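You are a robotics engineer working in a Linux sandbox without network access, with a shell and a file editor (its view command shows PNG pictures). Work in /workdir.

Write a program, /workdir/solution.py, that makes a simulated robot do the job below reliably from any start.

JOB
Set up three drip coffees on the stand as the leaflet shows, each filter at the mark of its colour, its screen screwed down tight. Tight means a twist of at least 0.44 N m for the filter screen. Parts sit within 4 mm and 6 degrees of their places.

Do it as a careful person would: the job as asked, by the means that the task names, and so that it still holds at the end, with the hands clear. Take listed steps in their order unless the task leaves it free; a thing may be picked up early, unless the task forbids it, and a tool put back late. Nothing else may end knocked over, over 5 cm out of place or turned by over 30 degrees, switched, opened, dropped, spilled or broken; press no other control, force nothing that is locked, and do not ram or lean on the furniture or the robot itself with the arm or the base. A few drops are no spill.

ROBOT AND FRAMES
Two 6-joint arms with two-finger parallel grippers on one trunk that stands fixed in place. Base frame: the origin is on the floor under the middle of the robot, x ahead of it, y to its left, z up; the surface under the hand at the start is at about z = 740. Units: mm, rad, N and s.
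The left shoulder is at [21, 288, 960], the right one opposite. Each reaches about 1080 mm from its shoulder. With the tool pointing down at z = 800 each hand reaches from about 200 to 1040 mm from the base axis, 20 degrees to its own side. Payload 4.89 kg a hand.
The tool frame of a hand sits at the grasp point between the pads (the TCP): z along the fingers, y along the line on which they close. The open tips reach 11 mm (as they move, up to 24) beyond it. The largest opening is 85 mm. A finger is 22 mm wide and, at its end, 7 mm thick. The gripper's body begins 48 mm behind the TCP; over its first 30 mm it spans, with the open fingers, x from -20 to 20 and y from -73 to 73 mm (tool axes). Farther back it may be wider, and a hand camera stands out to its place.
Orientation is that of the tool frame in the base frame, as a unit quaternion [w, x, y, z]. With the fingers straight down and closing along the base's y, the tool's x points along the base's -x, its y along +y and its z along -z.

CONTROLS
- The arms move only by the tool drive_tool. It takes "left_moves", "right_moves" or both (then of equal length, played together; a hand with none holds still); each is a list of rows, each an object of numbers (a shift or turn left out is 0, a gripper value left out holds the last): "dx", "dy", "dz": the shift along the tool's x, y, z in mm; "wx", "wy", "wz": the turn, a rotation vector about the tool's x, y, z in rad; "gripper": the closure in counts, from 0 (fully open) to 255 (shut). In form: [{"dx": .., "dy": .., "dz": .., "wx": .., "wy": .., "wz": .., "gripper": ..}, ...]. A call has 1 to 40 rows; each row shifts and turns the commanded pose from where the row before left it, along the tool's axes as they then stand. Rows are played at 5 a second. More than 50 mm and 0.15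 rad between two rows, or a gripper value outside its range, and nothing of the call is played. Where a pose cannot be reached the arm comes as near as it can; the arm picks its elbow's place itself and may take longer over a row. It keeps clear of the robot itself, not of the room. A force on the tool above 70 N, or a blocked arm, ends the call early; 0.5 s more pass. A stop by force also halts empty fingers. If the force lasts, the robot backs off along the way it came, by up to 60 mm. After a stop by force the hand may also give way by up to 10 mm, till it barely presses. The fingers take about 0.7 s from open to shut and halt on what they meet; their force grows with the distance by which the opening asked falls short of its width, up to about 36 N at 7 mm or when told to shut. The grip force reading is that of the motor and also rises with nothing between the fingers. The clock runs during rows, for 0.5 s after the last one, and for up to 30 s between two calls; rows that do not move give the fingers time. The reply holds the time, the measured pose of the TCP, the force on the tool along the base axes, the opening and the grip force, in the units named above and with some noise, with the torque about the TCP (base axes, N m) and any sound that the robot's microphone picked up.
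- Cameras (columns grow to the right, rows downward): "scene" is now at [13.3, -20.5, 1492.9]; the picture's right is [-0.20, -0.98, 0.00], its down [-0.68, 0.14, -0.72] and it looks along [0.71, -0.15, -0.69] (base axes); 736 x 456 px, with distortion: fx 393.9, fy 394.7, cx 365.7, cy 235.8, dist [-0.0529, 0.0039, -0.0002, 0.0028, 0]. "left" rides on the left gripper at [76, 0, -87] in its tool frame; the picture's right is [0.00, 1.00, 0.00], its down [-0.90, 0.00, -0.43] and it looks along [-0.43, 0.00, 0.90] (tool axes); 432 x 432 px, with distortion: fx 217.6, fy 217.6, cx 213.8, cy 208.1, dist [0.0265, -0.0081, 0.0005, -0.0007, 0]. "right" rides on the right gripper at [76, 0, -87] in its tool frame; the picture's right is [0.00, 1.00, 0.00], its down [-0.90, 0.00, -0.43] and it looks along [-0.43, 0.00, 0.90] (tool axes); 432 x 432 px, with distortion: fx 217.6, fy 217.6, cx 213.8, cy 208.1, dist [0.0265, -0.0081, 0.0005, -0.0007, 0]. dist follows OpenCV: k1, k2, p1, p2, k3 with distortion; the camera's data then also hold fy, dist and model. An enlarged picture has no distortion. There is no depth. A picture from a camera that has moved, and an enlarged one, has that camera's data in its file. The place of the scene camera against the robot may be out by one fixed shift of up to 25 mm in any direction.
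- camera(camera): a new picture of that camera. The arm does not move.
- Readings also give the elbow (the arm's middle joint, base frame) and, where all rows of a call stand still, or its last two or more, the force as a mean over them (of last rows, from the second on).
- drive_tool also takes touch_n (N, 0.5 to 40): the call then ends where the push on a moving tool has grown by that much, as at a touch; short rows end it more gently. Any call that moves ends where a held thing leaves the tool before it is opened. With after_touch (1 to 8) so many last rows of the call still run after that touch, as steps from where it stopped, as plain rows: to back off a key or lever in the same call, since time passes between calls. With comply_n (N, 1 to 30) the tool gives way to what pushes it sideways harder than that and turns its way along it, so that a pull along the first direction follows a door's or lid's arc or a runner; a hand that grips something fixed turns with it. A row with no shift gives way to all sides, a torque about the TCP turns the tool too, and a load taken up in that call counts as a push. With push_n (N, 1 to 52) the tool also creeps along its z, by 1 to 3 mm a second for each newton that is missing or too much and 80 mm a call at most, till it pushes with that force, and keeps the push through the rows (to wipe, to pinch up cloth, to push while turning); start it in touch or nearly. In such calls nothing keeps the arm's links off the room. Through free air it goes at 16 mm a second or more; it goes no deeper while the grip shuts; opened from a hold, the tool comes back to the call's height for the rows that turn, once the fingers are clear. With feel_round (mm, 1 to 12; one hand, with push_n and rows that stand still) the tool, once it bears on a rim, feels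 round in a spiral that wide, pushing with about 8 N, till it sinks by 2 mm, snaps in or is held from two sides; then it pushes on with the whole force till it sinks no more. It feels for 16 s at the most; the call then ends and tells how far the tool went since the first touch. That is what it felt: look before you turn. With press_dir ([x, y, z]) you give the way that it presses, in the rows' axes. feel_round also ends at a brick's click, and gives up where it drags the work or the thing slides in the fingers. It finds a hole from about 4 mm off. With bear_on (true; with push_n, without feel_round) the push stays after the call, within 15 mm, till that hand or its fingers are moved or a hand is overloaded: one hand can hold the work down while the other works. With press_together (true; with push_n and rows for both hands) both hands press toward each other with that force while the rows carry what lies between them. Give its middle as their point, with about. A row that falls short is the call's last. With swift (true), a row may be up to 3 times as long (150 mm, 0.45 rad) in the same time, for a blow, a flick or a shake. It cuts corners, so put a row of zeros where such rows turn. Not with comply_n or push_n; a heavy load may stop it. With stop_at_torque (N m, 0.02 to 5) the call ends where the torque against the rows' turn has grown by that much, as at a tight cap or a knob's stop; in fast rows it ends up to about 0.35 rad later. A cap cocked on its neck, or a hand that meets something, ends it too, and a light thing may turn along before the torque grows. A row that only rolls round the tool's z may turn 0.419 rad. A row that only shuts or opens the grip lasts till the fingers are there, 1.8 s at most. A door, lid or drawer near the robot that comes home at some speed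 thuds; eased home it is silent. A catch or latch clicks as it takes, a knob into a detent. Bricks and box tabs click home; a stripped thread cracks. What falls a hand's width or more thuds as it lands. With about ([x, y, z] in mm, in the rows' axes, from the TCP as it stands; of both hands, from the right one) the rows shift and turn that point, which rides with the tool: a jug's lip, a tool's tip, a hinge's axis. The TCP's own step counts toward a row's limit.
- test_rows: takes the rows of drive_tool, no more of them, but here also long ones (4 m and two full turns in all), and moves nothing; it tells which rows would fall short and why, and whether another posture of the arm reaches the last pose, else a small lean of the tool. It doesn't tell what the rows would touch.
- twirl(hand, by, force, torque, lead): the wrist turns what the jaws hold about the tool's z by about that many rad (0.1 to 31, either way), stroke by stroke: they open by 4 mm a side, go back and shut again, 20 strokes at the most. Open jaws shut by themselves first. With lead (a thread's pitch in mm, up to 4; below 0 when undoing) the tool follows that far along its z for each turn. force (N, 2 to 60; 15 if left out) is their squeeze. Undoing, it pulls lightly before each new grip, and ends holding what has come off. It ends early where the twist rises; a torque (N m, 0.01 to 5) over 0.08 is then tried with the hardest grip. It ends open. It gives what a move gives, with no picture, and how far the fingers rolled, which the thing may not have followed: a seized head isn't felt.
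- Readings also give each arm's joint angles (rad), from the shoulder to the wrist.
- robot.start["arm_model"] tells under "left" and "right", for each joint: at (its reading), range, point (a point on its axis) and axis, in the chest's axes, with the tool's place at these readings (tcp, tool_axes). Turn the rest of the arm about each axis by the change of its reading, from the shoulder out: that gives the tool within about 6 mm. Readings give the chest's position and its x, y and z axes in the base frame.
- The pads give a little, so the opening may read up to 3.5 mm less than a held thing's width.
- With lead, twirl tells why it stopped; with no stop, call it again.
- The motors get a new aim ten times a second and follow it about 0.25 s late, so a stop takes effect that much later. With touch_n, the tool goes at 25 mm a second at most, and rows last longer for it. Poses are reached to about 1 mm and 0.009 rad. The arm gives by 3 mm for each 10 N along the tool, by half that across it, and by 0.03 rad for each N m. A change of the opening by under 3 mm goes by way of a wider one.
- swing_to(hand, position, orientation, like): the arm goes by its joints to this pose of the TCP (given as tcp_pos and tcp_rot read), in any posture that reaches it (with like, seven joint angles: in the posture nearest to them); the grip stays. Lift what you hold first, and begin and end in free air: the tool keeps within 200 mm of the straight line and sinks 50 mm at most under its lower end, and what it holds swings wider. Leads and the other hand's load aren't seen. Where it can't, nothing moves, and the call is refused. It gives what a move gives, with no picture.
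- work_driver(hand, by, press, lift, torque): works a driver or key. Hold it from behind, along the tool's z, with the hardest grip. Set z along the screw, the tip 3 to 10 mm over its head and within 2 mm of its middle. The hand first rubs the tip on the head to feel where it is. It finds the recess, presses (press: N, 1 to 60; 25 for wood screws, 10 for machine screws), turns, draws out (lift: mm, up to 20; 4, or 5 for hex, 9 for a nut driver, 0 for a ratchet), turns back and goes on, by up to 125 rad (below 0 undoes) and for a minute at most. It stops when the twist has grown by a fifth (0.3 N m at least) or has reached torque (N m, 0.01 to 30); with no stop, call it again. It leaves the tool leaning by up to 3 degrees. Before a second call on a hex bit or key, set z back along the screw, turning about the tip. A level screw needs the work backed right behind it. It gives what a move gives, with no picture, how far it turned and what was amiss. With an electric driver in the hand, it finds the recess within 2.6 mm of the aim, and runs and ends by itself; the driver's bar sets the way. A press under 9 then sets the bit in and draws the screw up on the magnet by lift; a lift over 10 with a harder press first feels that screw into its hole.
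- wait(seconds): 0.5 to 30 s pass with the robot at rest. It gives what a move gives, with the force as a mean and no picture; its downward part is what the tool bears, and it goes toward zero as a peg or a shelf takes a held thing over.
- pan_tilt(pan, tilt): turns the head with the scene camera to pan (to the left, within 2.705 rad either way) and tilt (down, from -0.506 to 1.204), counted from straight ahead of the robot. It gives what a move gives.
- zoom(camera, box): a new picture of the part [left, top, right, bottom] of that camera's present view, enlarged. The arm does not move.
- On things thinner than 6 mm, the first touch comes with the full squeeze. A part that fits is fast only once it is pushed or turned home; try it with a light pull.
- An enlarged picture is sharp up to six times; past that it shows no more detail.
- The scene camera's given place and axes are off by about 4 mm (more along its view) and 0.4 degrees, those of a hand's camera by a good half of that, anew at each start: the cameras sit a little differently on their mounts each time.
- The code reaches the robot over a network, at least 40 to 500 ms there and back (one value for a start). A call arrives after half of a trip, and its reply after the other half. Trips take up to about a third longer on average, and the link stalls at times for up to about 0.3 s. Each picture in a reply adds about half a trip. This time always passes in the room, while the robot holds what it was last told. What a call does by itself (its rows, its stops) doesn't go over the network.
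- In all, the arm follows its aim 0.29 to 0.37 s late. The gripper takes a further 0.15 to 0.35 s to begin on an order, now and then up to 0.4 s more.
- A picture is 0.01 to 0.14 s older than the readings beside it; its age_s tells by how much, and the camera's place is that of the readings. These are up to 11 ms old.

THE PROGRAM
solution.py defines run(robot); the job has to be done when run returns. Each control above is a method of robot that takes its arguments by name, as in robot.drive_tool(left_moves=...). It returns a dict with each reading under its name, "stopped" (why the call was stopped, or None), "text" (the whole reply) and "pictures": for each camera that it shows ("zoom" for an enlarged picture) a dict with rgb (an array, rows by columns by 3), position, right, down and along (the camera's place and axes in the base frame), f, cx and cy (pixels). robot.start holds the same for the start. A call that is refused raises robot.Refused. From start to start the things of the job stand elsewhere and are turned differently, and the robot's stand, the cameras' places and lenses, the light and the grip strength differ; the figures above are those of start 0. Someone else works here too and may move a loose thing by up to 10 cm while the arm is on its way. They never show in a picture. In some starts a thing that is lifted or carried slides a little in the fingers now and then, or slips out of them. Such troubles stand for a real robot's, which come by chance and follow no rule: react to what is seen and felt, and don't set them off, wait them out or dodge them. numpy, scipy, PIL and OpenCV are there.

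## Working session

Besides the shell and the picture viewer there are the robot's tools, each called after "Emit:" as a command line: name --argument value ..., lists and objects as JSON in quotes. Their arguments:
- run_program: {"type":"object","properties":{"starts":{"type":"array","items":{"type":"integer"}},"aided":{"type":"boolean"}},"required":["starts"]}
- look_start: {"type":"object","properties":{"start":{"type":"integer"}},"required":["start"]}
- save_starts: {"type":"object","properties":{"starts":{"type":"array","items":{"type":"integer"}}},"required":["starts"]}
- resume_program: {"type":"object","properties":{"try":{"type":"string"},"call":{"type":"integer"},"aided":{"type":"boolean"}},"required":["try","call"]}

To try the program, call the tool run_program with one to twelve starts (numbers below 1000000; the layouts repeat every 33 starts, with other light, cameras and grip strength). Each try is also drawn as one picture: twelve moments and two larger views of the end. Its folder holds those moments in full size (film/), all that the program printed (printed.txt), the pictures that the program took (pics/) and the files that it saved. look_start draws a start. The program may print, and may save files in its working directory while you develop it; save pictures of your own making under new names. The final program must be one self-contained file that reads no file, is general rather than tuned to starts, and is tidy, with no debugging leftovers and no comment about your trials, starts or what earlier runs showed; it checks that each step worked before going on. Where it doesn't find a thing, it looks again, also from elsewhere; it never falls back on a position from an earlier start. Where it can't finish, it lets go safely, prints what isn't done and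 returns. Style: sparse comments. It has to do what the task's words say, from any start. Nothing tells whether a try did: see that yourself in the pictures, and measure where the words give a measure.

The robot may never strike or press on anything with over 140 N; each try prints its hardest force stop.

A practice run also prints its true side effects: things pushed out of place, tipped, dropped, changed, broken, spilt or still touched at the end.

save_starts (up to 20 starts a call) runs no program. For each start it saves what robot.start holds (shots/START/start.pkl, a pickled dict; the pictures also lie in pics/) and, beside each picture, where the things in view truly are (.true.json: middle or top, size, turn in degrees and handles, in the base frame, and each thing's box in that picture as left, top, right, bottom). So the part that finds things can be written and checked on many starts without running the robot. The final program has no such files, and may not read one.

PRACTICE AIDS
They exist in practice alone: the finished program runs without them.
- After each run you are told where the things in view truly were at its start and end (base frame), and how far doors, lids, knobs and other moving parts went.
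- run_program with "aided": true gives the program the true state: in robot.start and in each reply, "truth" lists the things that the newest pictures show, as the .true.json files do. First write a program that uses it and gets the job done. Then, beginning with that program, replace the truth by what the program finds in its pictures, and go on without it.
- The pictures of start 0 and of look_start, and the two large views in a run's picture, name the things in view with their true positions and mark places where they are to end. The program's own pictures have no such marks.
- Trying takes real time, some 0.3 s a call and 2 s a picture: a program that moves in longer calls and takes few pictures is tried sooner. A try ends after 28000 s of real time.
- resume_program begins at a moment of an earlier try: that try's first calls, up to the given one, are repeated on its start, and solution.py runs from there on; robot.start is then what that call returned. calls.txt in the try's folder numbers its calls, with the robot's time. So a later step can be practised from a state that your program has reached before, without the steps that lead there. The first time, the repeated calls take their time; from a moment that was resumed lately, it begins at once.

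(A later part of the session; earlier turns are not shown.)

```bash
            if any(norm(other.pose[:2] - goal[:2]) < other.shape.radius + shape.radius + 10 for other in room.parts):
                raise Trouble('the free spot is taken')
            rim = goal[2] - half + 3
        else:
            self.sight_seat(hand, well)
            goal = self.seat(shape, well)
            rim = max([TABLE + 24] + [under.pose[2] + under.shape.height / 2 for under in room.stack(well)])
        target = goal[:3] - half * UP
        self.travel(hand, grip_pose(shape, goal, heading, lean)[0] + (rim - target[2] + 15) * UP, rotation)
        for nudge in np.r_[np.zeros((2, 3)), ring(1.0, 0, 4)]:
            self.inspect(hand)
            middle, axis = hand.held
            foot, rotation = middle - half * axis, swing(hand.rotation @ axis, UP) @ hand.rotation
            position = np.r_[(target + nudge)[:2], rim + 4] - rotation @ foot
            hand.glide(position, rotation, 12)
            hand.aim(foot, target + nudge)
            touched = hand.feel(hand.position - (rim + 9 - target[2]) * UP)
            if not hand.holds():
                raise Trouble(f'the {part} slipped out')
            if touched and (hand.position + hand.rotation @ foot - target)[2] < (2 if well is not None else 9):
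                break
            hand.glide(position + 11 * UP, step=12)
        else:
            raise Trouble(f'the {part} does not go home')
        part.pose = pose_of(hand.position + hand.rotation @ middle)
        room.parts.append(part)
        hand.open(min(85, hand.span + 10))
        hand.glide(hand.position - BACK * hand.rotation[:, 2], step=18)
        self.check(hand, part, goal, well)

    def check(self, hand, part, goal, well):
        score, pose = self.measure(hand, part, part.pose)
        if score < 0.25:
            self.room.parts.remove(part)
            raise Trouble(f'the {part} is not where it was set down')
        part.pose, miss = pose, pose[:3] - goal[:3]
        if well is not None:
            if norm(miss[:2]) > 3 or abs(miss[2]) > 3 or angle_between(axis_of(pose), UP) > 5:
                raise Trouble(f'the {part} does not sit right')
            part.pose, part.well = pose_of(np.r_[pose[:2], goal[2]]), well

    def carry(self, part, plans, goal, well=None):
        """Follows the first of the (cost, side, lean, heading, heading) plans that has a free way."""
        for _, side, lean, take, give in plans:
            (p0, r0), (p1, r1) = grip_pose(part.shape, part.pose, take, lean), grip_pose(part.shape, goal, give, lean)
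            balls = np.r_[hand_balls(GRIPS[part.shape][0]),
                          load_balls(part.shape, grip_offset(part.shape, lean), tool(0, lean)[2])]
            if self.room.route(side, (p0 + 30 * UP, r0), (p1 + spin(give) @ lookout(part.shape, lean), r1), balls, [part]):
                if self.pick(self.hands[side], part, take, lean):
                    self.place(self.hands[side], give, lean, goal, well)
                return
        raise Trouble(f'no free way for the {part}')

    def costs(self, part, pose, placing, skip=()):
        return {side: grip_costs(self.room, side, part.shape, pose, [part, *skip], placing) for side in SIDES}

    @staticmethod
    def plans(take, give):
        return sorted((cost, side, *rest) for side in SIDES for cost, *rest in transfers(take[side], give[side]))

    def detour(self, part, take, near, onward=None):
        """(cost, plans, spot) for moving a part to a free spot, from which it may have to go on."""
        options = [(NEVER, [], None)]
        for rank, spot in enumerate(free_spots(self.room, part, near)):
            first = self.plans(take, self.costs(part, spot, True))
            second = self.plans(self.costs(part, spot, False), onward) if first and onward else [(0,)]
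            if first and second:
                options.append((first[0][0] + second[0][0] + 0.2 * rank, first, spot))
        return min(options, key=lambda option: option[0])

    def make_way(self, point, works):
        """Moves aside a loose part near the point, without which the thing to be done works."""
        room = self.room
        near = sorted(room.loose(), key=lambda part: norm(part.pose[:2] - point))
        for skip in [[part] for part in near[:5]] + [near[:count] for count in range(2, 7)]:
            if works(skip):
                for part in skip:
                    aside = np.array([room.table[0] + 170, room.table[1] + 330 * np.sign(part.pose[1] - room.table[1])])
                    _, plans, spot = self.detour(part, self.costs(part, part.pose, False), aside)
                    if plans:
                        return self.carry(part, plans, spot)
        raise Trouble('there is no room to work')

    def add_one(self, shape):
        """Brings one more part of this shape to its stack, or at least nearer to it."""
        room = self.room
        wells = [well for well in range(3) if len(room.stack(well)) == STEPS.index(shape)]
        pairs = [(part, well) for part in room.loose() for well in wells
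                 if part.shape is shape and part.colour in ('tint', room.marks[well])]
        if not pairs:
            raise Trouble(f'a {shape.name} is missing')
        takes = {part: self.costs(part, part.pose, False) for part in dict(pairs)}
        gives = {well: self.costs(part, self.seat(shape, well), True, room.stack(well)[2:3] + room.stack(well)[-1:])
                 for well, part in {well: part for part, well in pairs}.items()}
        options = [(self.plans(takes[part], gives[well]), part, well) for part, well in pairs]

        def rank(option):
            """Far wells come first, so that no hand has to reach over a finished one."""
            plans, part, well = option
            base = ARM_BASE[:2] * (1, SIDES[plans[0][1]]) if plans else None
            return plans[0][0] - norm(room.wells()[well, :2] - base) / 15 if plans else NEVER + min(
                cost.min() for cost, _ in takes[part].values())

        plans, part, well = min(options, key=rank)
        direct = plans[0][0] if plans else NEVER
        if direct > 20:
            cost, first, spot = self.detour(part, takes[part], np.array([680, room.stand[1]]), gives[well])
            if cost + 2 < direct:
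                return self.carry(part, first, spot)
        if plans:
            return self.carry(part, plans, self.seat(shape, well), well)
        self.make_way(part.pose[:2], lambda skip: part not in skip and any(
            cost.min() < NEVER for cost, _ in self.costs(part, part.pose, False, skip).values()))

    # ---- the stand

    def bring_stand(self):
        """Draws the empty stand nearer, by the web between two wells, if a well is too far for an upright hand."""
        room = self.room
        goal = stand_move(room)
        if goal is None:
            return self.make_way(room.stand[:2], lambda skip: stand_move(room, skip) is not None)
        options = []
        for side, x, quarter in ((s, x, q) for s in SIDES for x in (-47, 47) for q in (-np.pi / 2, np.pi / 2)):
            stops = [(pose[:3] + spin(pose[5]) @ (x, 8, 19.5 + rise), tool(pose[5] + quarter))
                     for pose in (room.stand, goal) for rise in (0, BACK)]
            spare, roll, gap = room.judge(side, *map(np.array, zip(*stops)), hand_balls(62)[16:])
            options.append((strain(spare, roll, gap + 6).max() + NEVER * (np.ptp(roll) > 2), side, x, quarter))
        cost, side, x, quarter = min(options)
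        if cost >= NEVER:
            raise Trouble('the stand cannot be taken')
        hand = self.hands[side]
        hand.open(62)
        self.travel(hand, room.stand[:3] + spin(room.stand[5]) @ (x, 8, 19.5 + BACK), tool(room.stand[5] + quarter))
        self.sight_stand(hand)
        web = room.stand[:3] + spin(room.stand[5]) @ (x, 8, 19.5)
        hand.glide(web + 18 * UP, tool(room.stand[5] + quarter))
        if not hand.feel(hand.position - 16 * UP) and hand.close(43):
            hand.glide(hand.position + 5 * UP)
            stopped = hand.move(goal[:3] + spin(goal[5]) @ (x, 8, hand.position[2] - goal[2]), tool(goal[5] + quarter),
                                step=4, touch_n=8)
            hand.feel(hand.position - 10 * UP, 8)
            angle = np.arctan2(hand.rotation[1, 0], hand.rotation[0, 0]) - quarter
            room.stand = np.r_[(hand.position - spin(angle) @ (x, 8, 0))[:2], room.stand[2:5], angle]
        hand.open(62)
        hand.glide(hand.position + (BACK + 30) * UP)
        self.sight_stand(hand)

    # ---- screwing

    def tighten(self, well):
        """One hand holds the cup while the other screws the screen down."""
        room = self.room
        plan = screwing_plan(room, well)
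        if plan is None:
            return self.make_way(room.wells()[well, :2], lambda skip: screwing_plan(room, well, skip) is not None)
        _, turner, holder, (position, rotation), stroke, deep = plan
        turner, holder = self.hands[turner], self.hands[holder]
        cup, screen = room.stack(well)[2:]
        turner.open(26)
        self.travel(turner, np.r_[cup.pose[:2], KNOB_HEIGHT + 20], tool(stroke[0]), [screen])
        holder.open(72)
        self.travel(holder, position - BACK * rotation[:, 2], rotation, alone=False)
        try:
            holder.glide(position - 50 * rotation[:, 2], rotation)
            holder.aim(np.zeros(3), position - 50 * rotation[:, 2])
            if holder.feel(holder.position + 50 * rotation[:, 2], 5) or not holder.close(56):
                raise Trouble(f'the fingers missed the {cup}')
            centre = (holder.position + 5 * holder.rotation[:, 2])[:2]
            centre += ((cup.pose[:2] - centre) @ unit(rotation[:2, 2])) * unit(rotation[:2, 2])
            self.run_down(turner, centre, stroke, deep)
            self.wrench(turner, holder)
            screen.pose[2] = SEATS[SCREEN] - THREAD + SCREEN.height / 2
            self.tight.add(well)
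        finally:
            turner.open(19)
            turner.move(np.r_[turner.position[:2], KNOB_HEIGHT + 20], step=12)
            holder.open(72)
            holder.move(holder.position - BACK * holder.rotation[:, 2], step=15)
        self.park(holder)

    def run_down(self, hand, centre, stroke, deep):
        """Turns the knob stroke by stroke until it resists, and ends with the fingertips on the screen's disc."""
        def roll(heading, now):
            count = int(abs(heading - now) / 0.4) + 1
            if hand.drive([{'wz': (now - heading) / count}] * count):
                raise Trouble('the wrist was stopped')

        def heading_now():
            angle = np.arctan2(hand.rotation[1, 0], hand.rotation[0, 0]) - stroke.mean()
            return stroke.mean() + (angle + np.pi) % (2 * np.pi) - np.pi

        turned, count = 0.0, int((stroke[0] - stroke[1]) / 0.2)
        while turned < 32:
            roll(stroke[0], heading_now())
            hand.glide(np.r_[centre, max(KNOB_HEIGHT - 1 - turned / 3.5, KNOB_HEIGHT - THREAD)], tool(stroke[0]), 8)
            hand.aim(np.array([0, 0, 20.0]), np.r_[centre, 0])
            if not hand.close(16):
                raise Trouble('the fingers missed the knob')
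            stopped = hand.drive([{'dz': 0.5}] + [{'wz': 0.2, 'dz': 0.057}] * count, stop_at_torque=0.15)
            turned += stroke[0] - heading_now()
            hand.open(19 if stopped else 24)
            if stopped:
                roll(deep, heading_now())
                hand.aim(np.array([0, 0, 20.0]), np.r_[centre, 0])
                hand.feel(np.r_[hand.position[:2], DISC_HEIGHT - 4], 6)
                if hand.position[2] < DISC_HEIGHT + 1.8:
                    return
                hand.glide(np.r_[hand.position[:2], KNOB_HEIGHT - 2], step=10)
                turned += 1
        raise Trouble('the screen does not screw down')

    def wrench(self, hand, holder):
        """The knob alone slips too soon, so the fingertips also bear on the disc while the hand turns."""
        def twist():
            return (holder.read('wrist_torque')[2] - hand.read('wrist_torque')[2]) / -2

        for push in (38, 50, 52):
            idle, start = twist(), hand.position
            if not hand.close(16):
                raise Trouble('the fingers missed the knob')
            hand.drive([{'dz': 0.0}] * 4, push_n=push)
            twists = [0.0]
            while len(twists) <= 20 and min(twists[-2:]) < TIGHT:
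                hand.drive([{'wz': 0.06 if twists[-1] < TIGHT else 0.005}], push_n=push)
                twists.append(twist() - idle)
            hand.drive([{'dz': -0.1 * push}] * 3)
            hand.open(19)
            if min(twists[-2:]) >= TIGHT:
                return
            hand.drive([{'dz': -3.0}, {'wz': -0.4}, {'wz': -0.4}, {'wz': -0.4}])
            hand.feel(start - 3 * UP, 6)
        raise Trouble('the screen does not get tight')

    # ---- the whole

    def to_do(self):
        """The next step of the leaflet, or None."""
        room = self.room
        depths = [len(room.stack(well)) for well in range(3)]
        if not any(depths) and not wells_in_reach(room, room.stand, 6):
            return self.bring_stand
        for well, depth in enumerate(depths):
            if depth == 4 and well not in self.tight:
                return lambda: self.tighten(well)
        return (lambda: self.add_one(STEPS[min(depths)])) if min(depths) < len(STEPS) else None

    def recover(self):
        """After a mishap: empties the hands and looks at the table anew."""
        for hand in self.hands.values():
            if hand.part and not hand.holds():
                hand.open(GRIPS[hand.part.shape][1])
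            elif hand.part:
                self.set_aside(hand)
        self.survey()
        self.search()

    def set_aside(self, hand):
        part = hand.part
        lean = np.radians(angle_between(hand.held[1], -UP))
        row = np.argmin(np.abs(LEANS - lean))
        roll = posture(hand.side, hand.position, hand.rotation)[1]
        options = []
        for spot in free_spots(self.room, part, hand.position[:2]):
            cost, rolls = grip_costs(self.room, hand.side, part.shape, spot, [], True)
            cost = cost[row] + np.abs(rolls[row] - roll)
            options.append((cost.min(), HEADINGS[np.argmin(cost)], spot))
        cost, heading, spot = min(options, key=lambda option: option[0], default=(NEVER, 0, None))
        if cost >= NEVER:
            raise Trouble(f'there is no place for the {part}')
        self.place(hand, heading, LEANS[row], spot)

    def work(self):
        self.survey()
        self.calibrate()
        self.search()
        mishaps, upset = 0, False
        for _ in range(90):
            try:
                if upset:
                    self.recover()
                    upset = False
                step = self.to_do()
                if step is None:
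                    return
                step()
            except Trouble as trouble:
                print('Trouble:', trouble)
                mishaps, upset = mishaps + 1, True
                if mishaps > 14:
                    raise


def run(robot):
    job = Job(robot)
    try:
        job.work()
    finally:
        for hand in job.hands.values():
            job.park(hand)
E
cat > dev/log.py <<'E'


# ---- dev logging
import time as _t, pickle as _pk
_T0=_t.time()
def _now(job): return '%5.0f/%4.0f'%(job.hands['left'].readings['t'],_t.time()-_T0)
_TRUTH={}
def _near(name,p):
    T=[t for t in _TRUTH.get('last') or [] if name in t['name']]
    if not T: return ''
    t=min(T,key=lambda t:norm(np.array(t['centre'])-p[:3]))
    return 'truth d=%s tilt %s'%(np.round(p[:3]-t['centre'],1),t['tilt'])
class _Spy:
    def __init__(s,robot): s._r=robot; s.start=robot.start; s.Refused=robot.Refused; s.n=0
    def __getattr__(s,name):
        def call(**kw):
            r=getattr(s._r,name)(**kw); s.n+=1
            if r.get('truth') and name=='zoom': _TRUTH['last']=r['truth']
            if name=='drive_tool':
                ex=[l for l in r['text'].split('\n') if not l.startswith(('t:','left','right','chest','head','stopped'))]
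                if ex: print('    #%d'%s.n,str(ex)[:260])
                if r['stopped'] and 'as much as was asked' not in r['stopped']: print('    #%d STOP'%s.n,r['stopped'][:160])
            return r
        return call
def _wrap(cls,name,before=None,after=None):
    f=getattr(cls,name)
    def g(self,*a,**k):
        if before: before(self,*a,**k)
        r=f(self,*a,**k)
        if after: after(self,r,*a,**k)
        return r
    setattr(cls,name,g)
_r=lambda v,n=1:np.round(v,n)+0
_wrap(Job,'measure',after=lambda j,r,h,part,pose,*a,**k:print('  #%d measure'%j.robot.n,part,'%.2f'%r[0],_r(r[1][:3]),'moved',_r(r[1][:3]-pose[:3]),'tilt %.1f'%np.degrees(norm(r[1][3:5])),_near(part.shape.name,r[1])))
_wrap(Job,'inspect',after=lambda j,r,h:print('    held',_r(h.held[0]),_r(np.degrees(h.held[1])),'open',h.read('opening')))
_wrap(Job,'pick',before=lambda j,h,part,hd,ln:print(_now(j),'#%d PICK'%j.robot.n,part,_r(part.pose[:3],0),h.side,'head %.0f lean %.0f'%(np.degrees(hd),np.degrees(ln))))
_wrap(Job,'place',before=lambda j,h,hd,ln,goal,well=None:print(_now(j),'#%d PLACE'%j.robot.n,h.part,_r(goal[:3]),well,'head %.0f'%np.degrees(hd)))
_wrap(Job,'tighten',before=lambda j,w:print(_now(j),'#%d TIGHTEN'%j.robot.n,w))
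_wrap(Job,'bring_stand',before=lambda j:print(_now(j),'#%d BRING'%j.robot.n,_r(j.room.stand,2)))
_wrap(Job,'sight_stand',after=lambda j,r,h:print('  stand',_r(j.room.stand,2),_near('stand',j.room.stand)))
_wrap(Hand,'feel',after=lambda h,r,p,*a:print('    feel',h.side,r,'short',_r(h.position-p),'F',h.read('ft_force')))
_wrap(Hand,'aim',after=lambda h,r,point,target:print('    aim',_r((target-h.position-h.rotation@point)[:2],2)))
def _room(j,r=None):
    R=j.room; print(_now(j),'#%d'%j.robot.n,'stand',_r(R.stand,2),R.marks,'table',_r(R.table[[0,1,5]],2),'leaflet',_r(R.leaflet[[0,1,5]],2),'boards',[_r(b[[0,1,5]],2).tolist() for b in R.boards],'missing',[(s.name,c) for s,c in j.missing()],'shift',_r(j.scene_shift))
_wrap(Job,'survey',after=_room)
_calibrate=calibrate
def calibrate(pictures,stand):
    m,s=_calibrate(pictures,stand); print('  mount',_r(m[:3],2),_r(np.degrees(m[3:]),2),'stand',_r(s[:2],2),_r(np.degrees(s[5]),2),len(pictures),_near('stand',s)); return m,s
def _dump(j,r=None):
    _room(j); R=j.room
    _pk.dump(dict(stand=R.stand,table=R.table,leaflet=R.leaflet,boards=R.boards,marks=R.marks,parts=[(p.shape.name,p.colour,p.pose,p.well) for p in R.parts],mounts={s:h.mount for s,h in j.hands.items()},shift=j.scene_shift),open('room.pkl','wb'))
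_wrap(Job,'calibrate',after=_dump)
_plan=screwing_plan
def screwing_plan(*a):
    p=_plan(*a)
    if p and len(a)==2: print('  screwing',round(p[0],1),p[1],'holder z',_r(p[3][1][:,2],2),_r(np.degrees(p[4]),0),round(np.degrees(p[5])))
    return p
_drive=Hand.drive
def _d(h,rows,**o):
    r=_drive(h,rows,**o)
    if 'push_n' in o or 'stop_at_torque' in o: print('    tw',bool(r),h.read('wrist_torque')[2],h.readings[('left' if h.side=='right' else 'right')+'_wrist_torque'][2],h.read('ft_force'),h.read('tcp_pos'),h.read('opening'))
    return r
Hand.drive=_d
_run=run
def run(robot):
    _run(_Spy(robot))
E
cat > dev/only_survey.py <<'E'
def _work(self):
    self.survey(); self.calibrate()
Job.work=_work
E
./build.sh dev/log.py dev/only_survey.py; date
```

```text
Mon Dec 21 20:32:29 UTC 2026
```

Emit:
run_program --starts '[3]' --aided true

```text
start 3: the program ran to its end; ended at 78 s after 26 calls; force stops 0; side effects: none; picture: runs/016_start3/film.png
truly, at the start (base frame, mm): coffee stand middle [825.0, -70.0, 752.0], turned -90.0 degrees; milk glass middle [1020.0, 222.0, 776.0], turned 105.0 degrees; red drip saucer middle [739.0, 136.0, 757.0], turned -174.0 degrees; red filter cup middle [650.0, -318.0, 765.0], turned -58.0 degrees; red filter lid middle [707.0, -411.0, 766.0], turned 77.0 degrees; milk glass middle [858.0, 272.0, 784.0], turned -179.0 degrees; gold drip saucer middle [727.0, 353.0, 757.0], turned 59.0 degrees; gold filter cup middle [692.0, -116.0, 765.0], turned 0.0 degrees; gold filter lid middle [689.0, -591.0, 758.0], turned 6.0 degrees; milk glass middle [940.0, -12.0, 776.0], turned 172.0 degrees; blue drip saucer middle [940.0, 436.0, 752.0], turned -91.0 degrees; blue filter cup middle [970.0, -380.0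, 765.0], turned 14.0 degrees; blue filter lid middle [687.0, 19.0, 758.0], turned -160.0 degrees; filter screen middle [809.0, -264.0, 769.0], turned -78.0 degrees; filter screen middle [892.0, -442.0, 769.0], turned -50.0 degrees; filter screen middle [741.0, -493.0, 769.0], turned -37.0 degrees
truly, at the end (base frame, mm): coffee stand middle [825.0, -70.0, 752.0], turned -90.0 degrees; milk glass middle [1020.0, 222.0, 776.0], turned 105.0 degrees; red drip saucer middle [739.0, 136.0, 757.0], turned -174.0 degrees; red filter cup middle [650.0, -318.0, 765.0], turned -58.0 degrees; red filter lid middle [707.0, -411.0, 766.0], turned 77.0 degrees; milk glass middle [858.0, 272.0, 784.0], turned -179.0 degrees; gold drip saucer middle [727.0, 353.0, 757.0], turned 59.0 degrees; gold filter cup middle [692.0, -116.0, 765.0], turned 0.0 degrees; gold filter lid middle [689.0, -591.0, 758.0], turned 6.0 degrees; milk glass middle [940.0, -12.0, 776.0], turned 172.0 degrees; blue drip saucer middle [940.0, 436.0, 752.0], turned -91.0 degrees; blue filter cup middle [970.0, -380.0, 765.0], turned 14.0 degrees; blue filter lid middle [687.0, 19.0, 758.0], turned -160.0 degrees; filter screen middle [809.0, -264.0, 769.0], turned -78.0 degrees; filter screen middle [892.0, -442.0, 769.0], turned -50.0 degrees; filter screen middle [741.0, -493.0, 769.0], turned -37.0 degrees
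    6/  38 #7 stand [822.23 -68.78 752.     0.     0.     4.72] ['red', 'gold', 'blue'] table [606.45 -71.31   0.  ] leaflet [ 1.01802e+03 -9.13300e+01 -1.00000e-01] boards [[808.91, 248.75, 0.0], [810.34, -380.71, 0.0]] missing [] shift [ 0.   0.  -6.8]
  mount [ 0.27 -1.29 -0.51] [0.13 0.09 0.3 ] stand [824.91 -69.71] 269.96 4 truth d=[-0.1  0.3  0. ] tilt 0
  mount [-0.21  0.07 -2.7 ] [-0.25  0.01  0.12] stand [824.6  -69.47] 269.91 4 truth d=[-0.4  0.5  0. ] tilt 0
   72/ 133 #25 stand [824.75 -69.59 752.     0.     0.     4.71] ['red', 'gold', 'blue'] table [608.98 -72.12   0.  ] leaflet [ 1.02054e+03 -9.21400e+01 -1.00000e-01] boards [[811.43, 247.95, 0.0], [812.87, -381.51, 0.0]] missing [] shift [ 2.5 -0.8 -6.8]
```

```bash
cd /workdir && ls && cat build.sh && wc -l src/*.py dev/*.py && cat src/a_geom.py src/b_shapes.py
```

```text
build.sh
dev
dump.py
mont.py
pics
runs
shots
solution.py
src
start0
stats.py
#!/bin/bash
cd /workdir; cat src/[a-y]_*.py > solution.py; if [ -n "$1" ]; then cat "$@" >> solution.py; fi; python -c "import ast;ast.parse(open('solution.py').read())"
   72 src/a_geom.py
  128 src/b_shapes.py
  219 src/c_vision.py
  274 src/d_arm.py
  160 src/e_plan.py
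  577 src/f_job.py
   66 dev/log.py
   53 dev/m1.py
   12 dev/m2.py
   20 dev/meas.py
    3 dev/only_survey.py
   19 dev/t1.py
   21 dev/vt.py
  106 dev/x0.py
 1730 total
"""Sets up three drip coffees on their stand: glass, saucer, cup, screen (screwed tight), lid."""
from functools import lru_cache

import cv2
import numpy as np
from scipy.optimize import least_squares, linear_sum_assignment
from scipy.spatial import cKDTree
from scipy.spatial.transform import Rotation

TABLE = 740.0
UP = np.array([0.0, 0.0, 1.0])
COLOURS = ('red', 'gold', 'blue')
PAINTS = COLOURS + ('dark', 'milk', 'steel', 'wood', 'bamboo', 'paper', 'tint')


class Trouble(Exception):
    """A step did not work."""


# ---------------------------------------------------------------- geometry

def norm(v):
    return np.linalg.norm(v, axis=-1)


def unit(v):
    return v / np.maximum(norm(v), 1e-9)[..., None]


def dot(a, b):
    return (a * b).sum(-1)


def turn(vector):
    vector = np.asarray(vector, float)
    return Rotation.from_rotvec(vector.reshape(-1, 3)).as_matrix().reshape(vector.shape + (3,))


def turn_vector(matrix):
    return Rotation.from_matrix(matrix).as_rotvec()


def spin(angle):
    return turn(np.multiply.outer(angle, UP))


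def swing(a, b):
    """The shortest rotation that takes direction a to direction b."""
    axis = np.cross(a, b)
    return turn(unit(axis) * np.arctan2(norm(axis), dot(a, b))[..., None])


def angle_between(a, b):
    return np.degrees(np.arctan2(norm(np.cross(a, b)), dot(a, b)))


def apply(matrix, vector):
    return (matrix @ np.asarray(vector)[..., None])[..., 0]


def grid(*axes):
    return np.stack(np.meshgrid(*axes, indexing='ij'), -1).reshape(-1, len(axes))


def ring(radius, z, count):
    a = (np.arange(count) + 0.5) * 2 * np.pi / count
    return np.stack([radius * np.cos(a), radius * np.sin(a), np.full(count, float(z))], 1)


def ramp(x, low, high):
    return np.clip((x - low) / (high - low), 0, 1)


# ---------------------------------------------------------------- shapes

def circle_edge(radius, z, spacing, centre=(0, 0, 0)):
    points = ring(radius, z, max(10, int(2 * np.pi * radius / spacing)))
    return points + centre, unit(np.cross(UP, points))


def line_edges(corners, spacing):
    edges = []
    for a, b in zip(np.array(corners[:-1], float), np.array(corners[1:], float)):
        count = max(1, round(norm(b - a) / spacing))
        along = (np.arange(count)[:, None] + 0.5) / count
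        edges.append((a + along * (b - a), np.tile(unit(b - a), (count, 1))))
    return edges


def rectangle(x, y, width, depth, z):
    return [(x + i * width / 2, y + j * depth / 2, z) for i, j in ((-1, -1), (1, -1), (1, 1), (-1, 1), (-1, -1))]


def join(pairs):
    return tuple(np.concatenate(column) for column in zip(*pairs))


class Rigid:
    """A thing that turns only about the vertical: its edges, and spots of known paint."""

    def __init__(self, edges, spots):
        self.outline = join(edges) + join([(np.array(p, float), np.full(len(p), PAINTS.index(paint)))
                                           for paint, p in spots])

    def views(self, eye, poses):
        yield np.arange(len(poses)), spin(poses[:, 5]), self.outline


class Lathe:
    """A round part. Profiles are (radius, height, paint of the face that follows), from its foot."""

    def __init__(self, name, profile, blocks, shell=()):
        self.name, self.blocks = name, blocks
        self.radius = max(r for r, _, _ in blocks)
        self.height = max(top for _, _, top in blocks)
        self.faces = [(np.array(a[:2], float), np.array(b[:2], float), a[2])
                      for line in (profile, shell) for a, b in zip(line, line[1:])]
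        section = np.zeros((4 * 80, 4 * 45), np.uint8)
        cv2.fillPoly(section, [np.array([(4 * r, 4 * z + 8) for r, z, _ in profile], np.int32)], 1)
        self.section = cv2.erode(section, np.ones((5, 5), np.uint8)).astype(bool)

    def in_sight(self, points, eye):
        rays = points[:, None] + unit(eye - points)[:, None] * np.arange(1, 90, 0.8)[:, None]
        r = np.clip(4 * norm(rays[..., :2]) + 0.5, 0, self.section.shape[1] - 1).astype(int)
        z = np.clip(4 * rays[..., 2] + 8.5, 0, self.section.shape[0] - 1).astype(int)
        return ~self.section[z, r].any(1)

    @lru_cache(maxsize=None)
    def outline(self, elevation, distance):
        """What an eye in the part's x-z plane sees of it, about the part's middle."""
        middle = UP * self.height / 2
        eye = middle + distance * np.array([np.cos(elevation), 0, np.sin(elevation)])
        spacing = 3 if distance < 500 else 5
        creases = {tuple(end) for face in self.faces for end in face[:2] if end[0] > 2.5}
        edges = [circle_edge(r, z, spacing) for r, z in sorted(creases)]
        spots = []
        for a, b, paint in self.faces:
            out, up = unit(b - a)[::-1] * (1, -1)
            cosine = (a[0] - up * (eye[2] - a[1]) / out) / max(eye[0], 1e-3) if out > 0.1 else 1
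            if abs(cosine) < 1 and norm(b - a) > 4:
                for sine in np.sqrt(1 - cosine ** 2) * np.array([-1, 1]):
                    edges += line_edges([(r * cosine, r * sine, z) for r, z in (a, b)], 0.7 * spacing)
            for r, _, z in line_edges([(a[0], 0, a[1]), (b[0], 0, b[1])], 8)[0][0]:
                points = ring(r, z, max(3, int(r * min(norm(b - a), 8) / 14)))
                facing = dot(out * unit(points * (1, 1, 0)) + up * UP, unit(eye - points)) > 0.25
                if paint:
                    spots.append((points[facing], np.full(facing.sum(), PAINTS.index(paint))))
        (points, tangents), (spots, paints) = join(edges), join(spots)
        seen, shown = self.in_sight(points, eye), self.in_sight(spots, eye)
        return points[seen] - middle, tangents[seen], spots[shown] - middle, paints[shown]

    def views(self, eye, poses):
        axis, to_eye = axis_of(poses), eye - poses[:, :3]
        side = unit(np.cross(axis, to_eye) + 1e-6)
        frames = np.stack([np.cross(side, axis), side, axis], -1)
        elevation = np.round(np.arcsin(np.clip(dot(axis, unit(to_eye)), -1, 1)) / 0.05)
        keys = elevation + 1j * np.round(8 * np.log(norm(to_eye)))
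        for key in np.unique(keys):
            group = np.flatnonzero(keys == key)
            yield group, frames[group], self.outline(0.05 * key.real, np.exp(key.imag / 8))


def axis_of(pose):
    """A pose is x, y, z of the middle, a tilt (rotation vector about x and y) and a turn about z."""
    return turn(pose[..., 3:6] * (1, 1, 0))[..., 2]


def pose_of(middle, axis=UP):
    return np.r_[middle, turn_vector(swing(UP, axis))[:2], 0.0]


GLASS = Lathe('glass', [(0, 8, 'milk'), (22, 8, 'milk'), (22.7, 22, 'milk'), (0, 22, None)], [(28, 0, 72)],
              shell=[(24, 0, None), (28, 72, None), (25.4, 72, None)])
SAUCER = Lathe('saucer', [(r, z, 'tint') for r, z in (
    (0, 0), (24, 0), (24, 7), (40, 7), (40, 19), (37.7, 19), (37.7, 10), (31.2, 10), (31.2, 16), (29.3, 16),
    (29.3, 10), (0, 10))], [(24, 0, 7), (40, 7, 19)])
CUP = Lathe('cup', [(0, 0, 'tint'), (28, 0, 'tint'), (28, 50, 'tint'), (25, 50, 'tint'), (25, 18, 'dark'),
                    (0, 18, None)], [(28, 0, 50)])
SCREEN = Lathe('screen', [(r, z, 'steel') for r, z in (
    (0, 0), (23, 0), (23, 2), (5, 2), (5, 15), (3.8, 15), (3.8, 30), (8, 30), (8, 42), (0, 42))],
    [(23, 0, 3), (8, 3, 42)])
LID = Lathe('lid', [(r, z, 'tint') for r, z in (
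    (0, 0), (24, 0), (24, 6), (29.5, 6), (29.5, 8), (24, 8), (24, 19), (20, 22))]
    + [(9, 22, 'dark'), (9, 36, 'dark'), (0, 36, None)], [(29.5, 0, 8), (24, 8, 22), (9, 22, 36)])
TINTED = (SAUCER, CUP, LID)

WELLS = grid([-94.0, 0.0, 94.0], [8.0], [12.0])
MARKS = [grid(x + np.array([-15, 0, 15]), [-40], [12]) for x in WELLS[:, 0]]
STAND = Rigid(line_edges(rectangle(0, 0, 270, 110, 12), 10)
              + [circle_edge(25.7, 0, 5, well) for well in WELLS]
              + [edge for x in WELLS[:, 0] for edge in line_edges(rectangle(x, -40, 50, 18, 12), 6)],
              [('wood', grid([-128, -47, 47, 128], [-20, 15, 45], [12])), ('tint', np.concatenate(MARKS))])
BOARD = Rigid(line_edges(rectangle(0, 0, 260, 330, 4), 12),
              [('bamboo', grid(np.linspace(-110, 110, 5), np.linspace(-140, 140, 6), [4]))])
LEAFLET = Rigid(line_edges([(0, -213, 0), (0, 213, 0), (150, 213, 265), (150, -213, 265), (0, -213, 0)], 12),
                [('paper', [(150 * t, y, 265 * t) for t in (0.05, 0.5, 0.92) for y in range(-190, 191, 76)])])
TABLE_TOP = Rigid(line_edges([(600, 600, 0), (50, 600, 0)], 15) + line_edges([(0, 550, 0), (0, -550, 0)], 15)
                  + line_edges([(50, -600, 0), (600, -600, 0)], 15),
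                  [('steel', grid([15, 200, 400], [-575, 575], [0]))])
```

```bash
cd /workdir && cat src/c_vision.py
```

```text
# ---------------------------------------------------------------- vision

class Picture:
    """An enlarged picture, ready for matching: edges by direction, and how much each pixel shows each paint."""
    BINS = 12

    def __init__(self, shot, mount=np.zeros(6)):
        self.given = np.array(shot['position']), np.stack([shot['right'], shot['down'], shot['along']], 1)
        self.f, self.centre = float(shot['f']), np.array([shot['cx'], shot['cy']])
        self.size = np.array(shot['rgb'].shape[1::-1])
        self.remount(mount)
        self.rgb = cv2.GaussianBlur(np.asarray(shot['rgb'], np.float32), (0, 0), 0.9)
        self.find_edges()
        self.find_paints()

    def remount(self, mount):
        eye, axes = self.given
        self.eye, self.axes = eye + axes @ mount[:3], axes @ turn(mount[3:])

    def find_edges(self):
        gx, gy = (cv2.Sobel(self.rgb, cv2.CV_32F, *order) / 8 for order in ((1, 0), (0, 1)))
        channel = np.argmax(gx ** 2 + gy ** 2, -1)[..., None]
        gx, gy = (np.take_along_axis(g, channel, -1)[..., 0] for g in (gx, gy))
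        strength = np.hypot(gx, gy)
        floor = max(1.5, 2.2 * np.percentile(strength, 30))
        edges = cv2.Canny(np.int16(50 * gx), np.int16(50 * gy), 50 * floor, 90 * floor, L2gradient=True)
        v, u = np.nonzero(edges)
        heading = np.arctan2(gy[v, u], gx[v, u])
        self.gaps = np.empty((self.BINS,) + edges.shape, np.float32)
        for k, gap in enumerate(self.gaps):
            along = np.cos(2 * heading - 2 * np.pi * k / self.BINS) > 0.8
            blank = np.ones(edges.shape, np.uint8)
            blank[v[along], u[along]] = 0
            gap[:] = np.minimum(cv2.distanceTransform(blank, cv2.DIST_L2, 5), 99)
        self.gaps[:, [0, -1]] = self.gaps[:, :, [0, -1]] = 99
        self.edges = np.stack([u, v], 1).astype(float)
        self.tree = cKDTree(self.signature(self.edges, heading))

    @staticmethod
    def signature(pixels, heading):
        return np.c_[pixels, 5 * np.cos(2 * heading), 5 * np.sin(2 * heading)]

    def find_paints(self):
        r, g, b = np.moveaxis(self.rgb + 4, -1, 0)
        top = np.maximum(np.maximum(r, g), b)
        vivid = 1 - np.minimum(np.minimum(r, g), b) / top
        maps = {'red': ramp(1 - np.maximum(g, b) / r, 0.4, 0.6),
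                'gold': ramp(1 - b / g, 0.42, 0.58) * ramp(g / r, 0.52, 0.62) * ramp(g / r, 1.05, 0.95),
                'blue': ramp(1 - r / b, 0.3, 0.5) * ramp(g / b, 0.95, 0.8),
                'dark': ramp(top, 150, 100) * ramp(vivid, 0.65, 0.45),
                'milk': ramp(np.minimum(r, g), 120, 175) * ramp(vivid, 0.36, 0.26) * ramp(b / g, 1.04, 0.97),
                'steel': ramp(vivid, 0.45, 0.2),
                'wood': ramp(g / r, 0.86, 0.76) * ramp(g / r, 0.42, 0.52) * ramp(b / g, 1.1, 1.0),
                'bamboo': ramp(vivid, 0.25, 0.35) * ramp(g / r, 0.66, 0.73) * ramp(g / r, 0.97, 0.9),
                'paper': ramp(top, 140, 190) * ramp(vivid, 0.28, 0.18)}
        maps['tint'] = np.max([maps[c] for c in COLOURS], 0)
        self.paints = np.stack([maps[p] for p in PAINTS])
        self.paints[:, [0, -1]] = self.paints[:, :, [0, -1]] = 0

    def project(self, points):
        local = (points - self.eye) @ self.axes
        return self.centre + self.f * local[..., :2] / np.maximum(local[..., 2:], 1)

    def scale(self, points):
        """Pixels to a millimetre."""
        return self.f / np.maximum((points - self.eye) @ self.axes[:, 2], 1)

    def shows(self, points, border=0):
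        pixels = self.project(points)
        return ((pixels > border) & (pixels < self.size - 1 - border)).all(-1)

    def read(self, maps, layer, x, y):
        """Looks maps up at the slopes x, y from the camera's axis."""
        u, v = (np.clip(self.f * slope + (c + 0.5), 0, n - 1).astype(np.int32)
                for slope, c, n in zip((x, y), self.centre.tolist(), self.size.tolist()))
        return maps.ravel()[(layer * maps.shape[1] + v) * maps.shape[2] + u]

    def batches(self, shape, poses):
        """For like poses: their numbers, middles and axes as the camera sees them, and the model's outline."""
        middles = np.float32((poses[:, :3] - self.eye) @ self.axes).T[..., None]
        for group, frames, outline in shape.views(self.eye, poses):
            frames = np.float32(self.axes.T @ frames).transpose(1, 0, 2)
            for i in range(0, len(group), 400):
                yield group[i:i + 400], middles[:, group[i:i + 400]], frames[:, i:i + 400], outline

    def paint_match(self, shape, poses, colour='tint'):
        match = np.zeros(len(poses))
        for batch, middle, frames, (_, _, spots, paints) in self.batches(shape, poses):
            layer = np.where(paints == PAINTS.index('tint'), PAINTS.index(colour), paints)
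            x, y, z = middle + frames @ np.float32(spots.T)
            match[batch] = self.read(self.paints, layer, x / z, y / z).sum(1) / max(1, len(spots))
        return match

    def edge_match(self, shape, poses, slack):
        match = np.zeros(len(poses))
        for batch, middle, frames, (points, tangents, _, _) in self.batches(shape, poses):
            (x, y, z), (dx, dy, dz) = middle + frames @ np.float32(points.T), frames @ np.float32(tangents.T)
            x, y = x / z, y / z
            layer = np.rint(np.arctan2(dx - x * dz, y * dz - dy) * (self.BINS / np.pi)).astype(np.int32)
            gap = self.read(self.gaps, layer % self.BINS, x, y) / (1.2 + slack * self.f / middle[2])
            match[batch] = np.maximum(0, 1 - gap * gap).mean(1)
        return match

    def pull(self, points, tangents, slack):
        """The picture's edges nearest to a model's: their places, normals and weights."""
        pixels = self.project(points)
        along = self.project(points + 0.1 * tangents) - pixels
        heading = np.arctan2(along[:, 0], -along[:, 1])
        gap, nearest = self.tree.query(self.signature(pixels, heading))
        weight = 1 / (1 + (gap / (1.2 + slack * self.scale(points))) ** 2) ** 2
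        return self.edges[nearest], np.stack([np.cos(heading), np.sin(heading)], 1), weight

    def fit(self, shape, pose, prior, spread, slacks=(2.5, 1.5, 1.0, 0.6, 0.4, 0.3, 0.3)):
        """Slides a model onto the edges. spread is how far each figure of the pose may be from the prior."""
        pose = pose.copy()
        for slack in slacks:
            _, (frame,), (points, tangents, _, _) = next(shape.views(self.eye, pose[None]))
            arms = points @ frame.T
            targets, normals, weight = self.pull(pose[:3] + arms, tangents @ frame.T, slack)
            pixels = self.project(pose[:3] + arms)
            slope = np.stack([dot(self.project(pose[:3] + arms + 0.01 * e) - pixels, normals) / 0.01
                              for e in np.eye(3)], 1)
            pose += robust_step(np.c_[slope, np.cross(arms, slope)], dot(targets - pixels, normals), weight,
                                prior - pose, spread)
        return pose

    def best_fit(self, shape, poses, prior, spread, colour='tint', tries=5, slack=3.0):
        """Fits from the most likely of the poses, then from around the best; gives its score and pose."""
        rng = np.random.default_rng(0)
        jitter = np.minimum(spread, (1.5, 1.5, 1.5, 0.06, 0.06, 0.01))
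        fits = []
        for stage in range(2):
            order = np.argsort(-self.edge_match(shape, poses, slack))[:tries]
            fits += [self.fit(shape, poses[i], prior, spread, np.geomspace(0.8 * slack, 0.3, 6)) for i in order]
            scores = self.edge_match(shape, np.array(fits), 0.5)
            best = fits[np.argmax(scores)]
            poses, slack = best + jitter * rng.normal(size=(300, 6)), 1.2
        return scores.max() * np.sqrt(self.paint_match(shape, best[None], colour)[0]), best


def robust_step(slope, miss, weight, to_prior, spread):
    weighted = slope.T * weight / 4
    return np.linalg.solve(weighted @ slope + np.diag(spread ** -2), weighted @ miss + to_prior / spread ** 2)


def tilts(most):
    """Tilts about a sixth of a radian apart."""
    return np.concatenate([np.zeros((1, 3))] + [ring(0.17 * k, 0, 6 * k) for k in range(1, most + 1)])


def combine(places, turns):
    return np.c_[np.repeat(places, len(turns), 0), np.tile(turns, (len(places), 1))]


def peaks(poses, scores, apart, count):
    """Groups of good poses, best first, that lie apart from each other."""
    order = np.argsort(-scores)[:4000]
    for _ in range(count):
        if not len(order):
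            return
        near = norm(poses[order, :2] - poses[order[0], :2]) < apart
        yield poses[order[near][:40]]
        order = order[~near]


RESTING = np.array([50, 50, 3, 0.25, 0.25, 1e-3])
FLAT = np.array([50, 50, 1e-2, 1e-5, 1e-5, 1.0])


def find_parts(picture, shape, colour, area):
    """(score, pose) of likely parts of one kind that stand on the given points of the table."""
    places = np.c_[area, np.full(len(area), TABLE + 5 + shape.height / 2)]
    places = places[picture.shows(places, 0.7 * shape.radius * picture.scale(places)[:, None])]
    upright = combine(places, tilts(0))
    paint = picture.paint_match(shape, upright, colour)
    upright, paint = upright[paint > 0.35], paint[paint > 0.35]
    rough = np.sqrt(paint) * picture.edge_match(shape, upright, 4.0)
    poses = combine(upright[np.argsort(-rough)[:500], :3], tilts(2))
    scores = picture.edge_match(shape, poses, 2.5) * np.sqrt(picture.paint_match(shape, poses, colour))
    return [picture.best_fit(shape, group, group[0] * (1, 1, 1, 0, 0, 0), RESTING, colour, tries=2)
            for group in peaks(poses[scores > 0.4], scores[scores > 0.4], 25, 3 if shape in TINTED else 6)]


def find_rigid(picture, shape, xs, ys, z, degrees, slack, spread=FLAT):
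    """(score, pose) of the likeliest places of a stand, board, leaflet or table; best first."""
    poses = combine(grid(xs, ys, [z]), grid([0], [0], np.radians(degrees)))
    paint = picture.paint_match(shape, poses)
    poses, paint = poses[np.argsort(-paint)[:15000]], np.sort(paint)[::-1][:15000]
    found = [picture.best_fit(shape, group, group[0], spread, tries=3, slack=slack)
             for group in peaks(poses, paint * picture.edge_match(shape, poses, slack), 4 * slack, 5)]
    return sorted(found, key=lambda entry: -entry[0])


def calibrate(pictures, stand):
    """How a hand's camera sits on its mount, and the stand's pose, from views of the stand."""
    points, tangents = STAND.outline[:2]
    matches = []
    for picture in pictures:
        near = np.arange(-45, 46, 5)
        score, pose = find_rigid(picture, STAND, stand[0] + near, stand[1] + near, stand[2],
                                 np.degrees(stand[5]) + np.arange(-4, 5, 2), 5.0, np.array([50, 50, 4, 0, 0, 1]) + 1e-5)[0]
        if score > 0.35:
            stand = np.r_[pose[:2], stand[2:5], pose[5]]
            matches.append((picture, picture.pull(pose[:3] + points @ spin(pose[5]).T, tangents @ spin(pose[5]).T, 0.6)))
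    if len(matches) < 2:
        raise Trouble('the hand camera does not see the stand')

    def misses(x):
        out = [x[:6] / (3, 3, 4, 0.005, 0.005, 0.005)]
        for picture, (targets, normals, weight) in matches:
            picture.remount(x[:6])
            pixels = picture.project((x[6], x[7], stand[2]) + points @ spin(x[8]).T)
            out.append(np.sqrt(weight) * dot(targets - pixels, normals))
        return np.concatenate(out)

    x = least_squares(misses, np.r_[np.zeros(6), stand[[0, 1, 5]]], loss='soft_l1', x_scale='jac').x
    return x[:6], np.r_[x[6:8], stand[2:5], x[8]]
```

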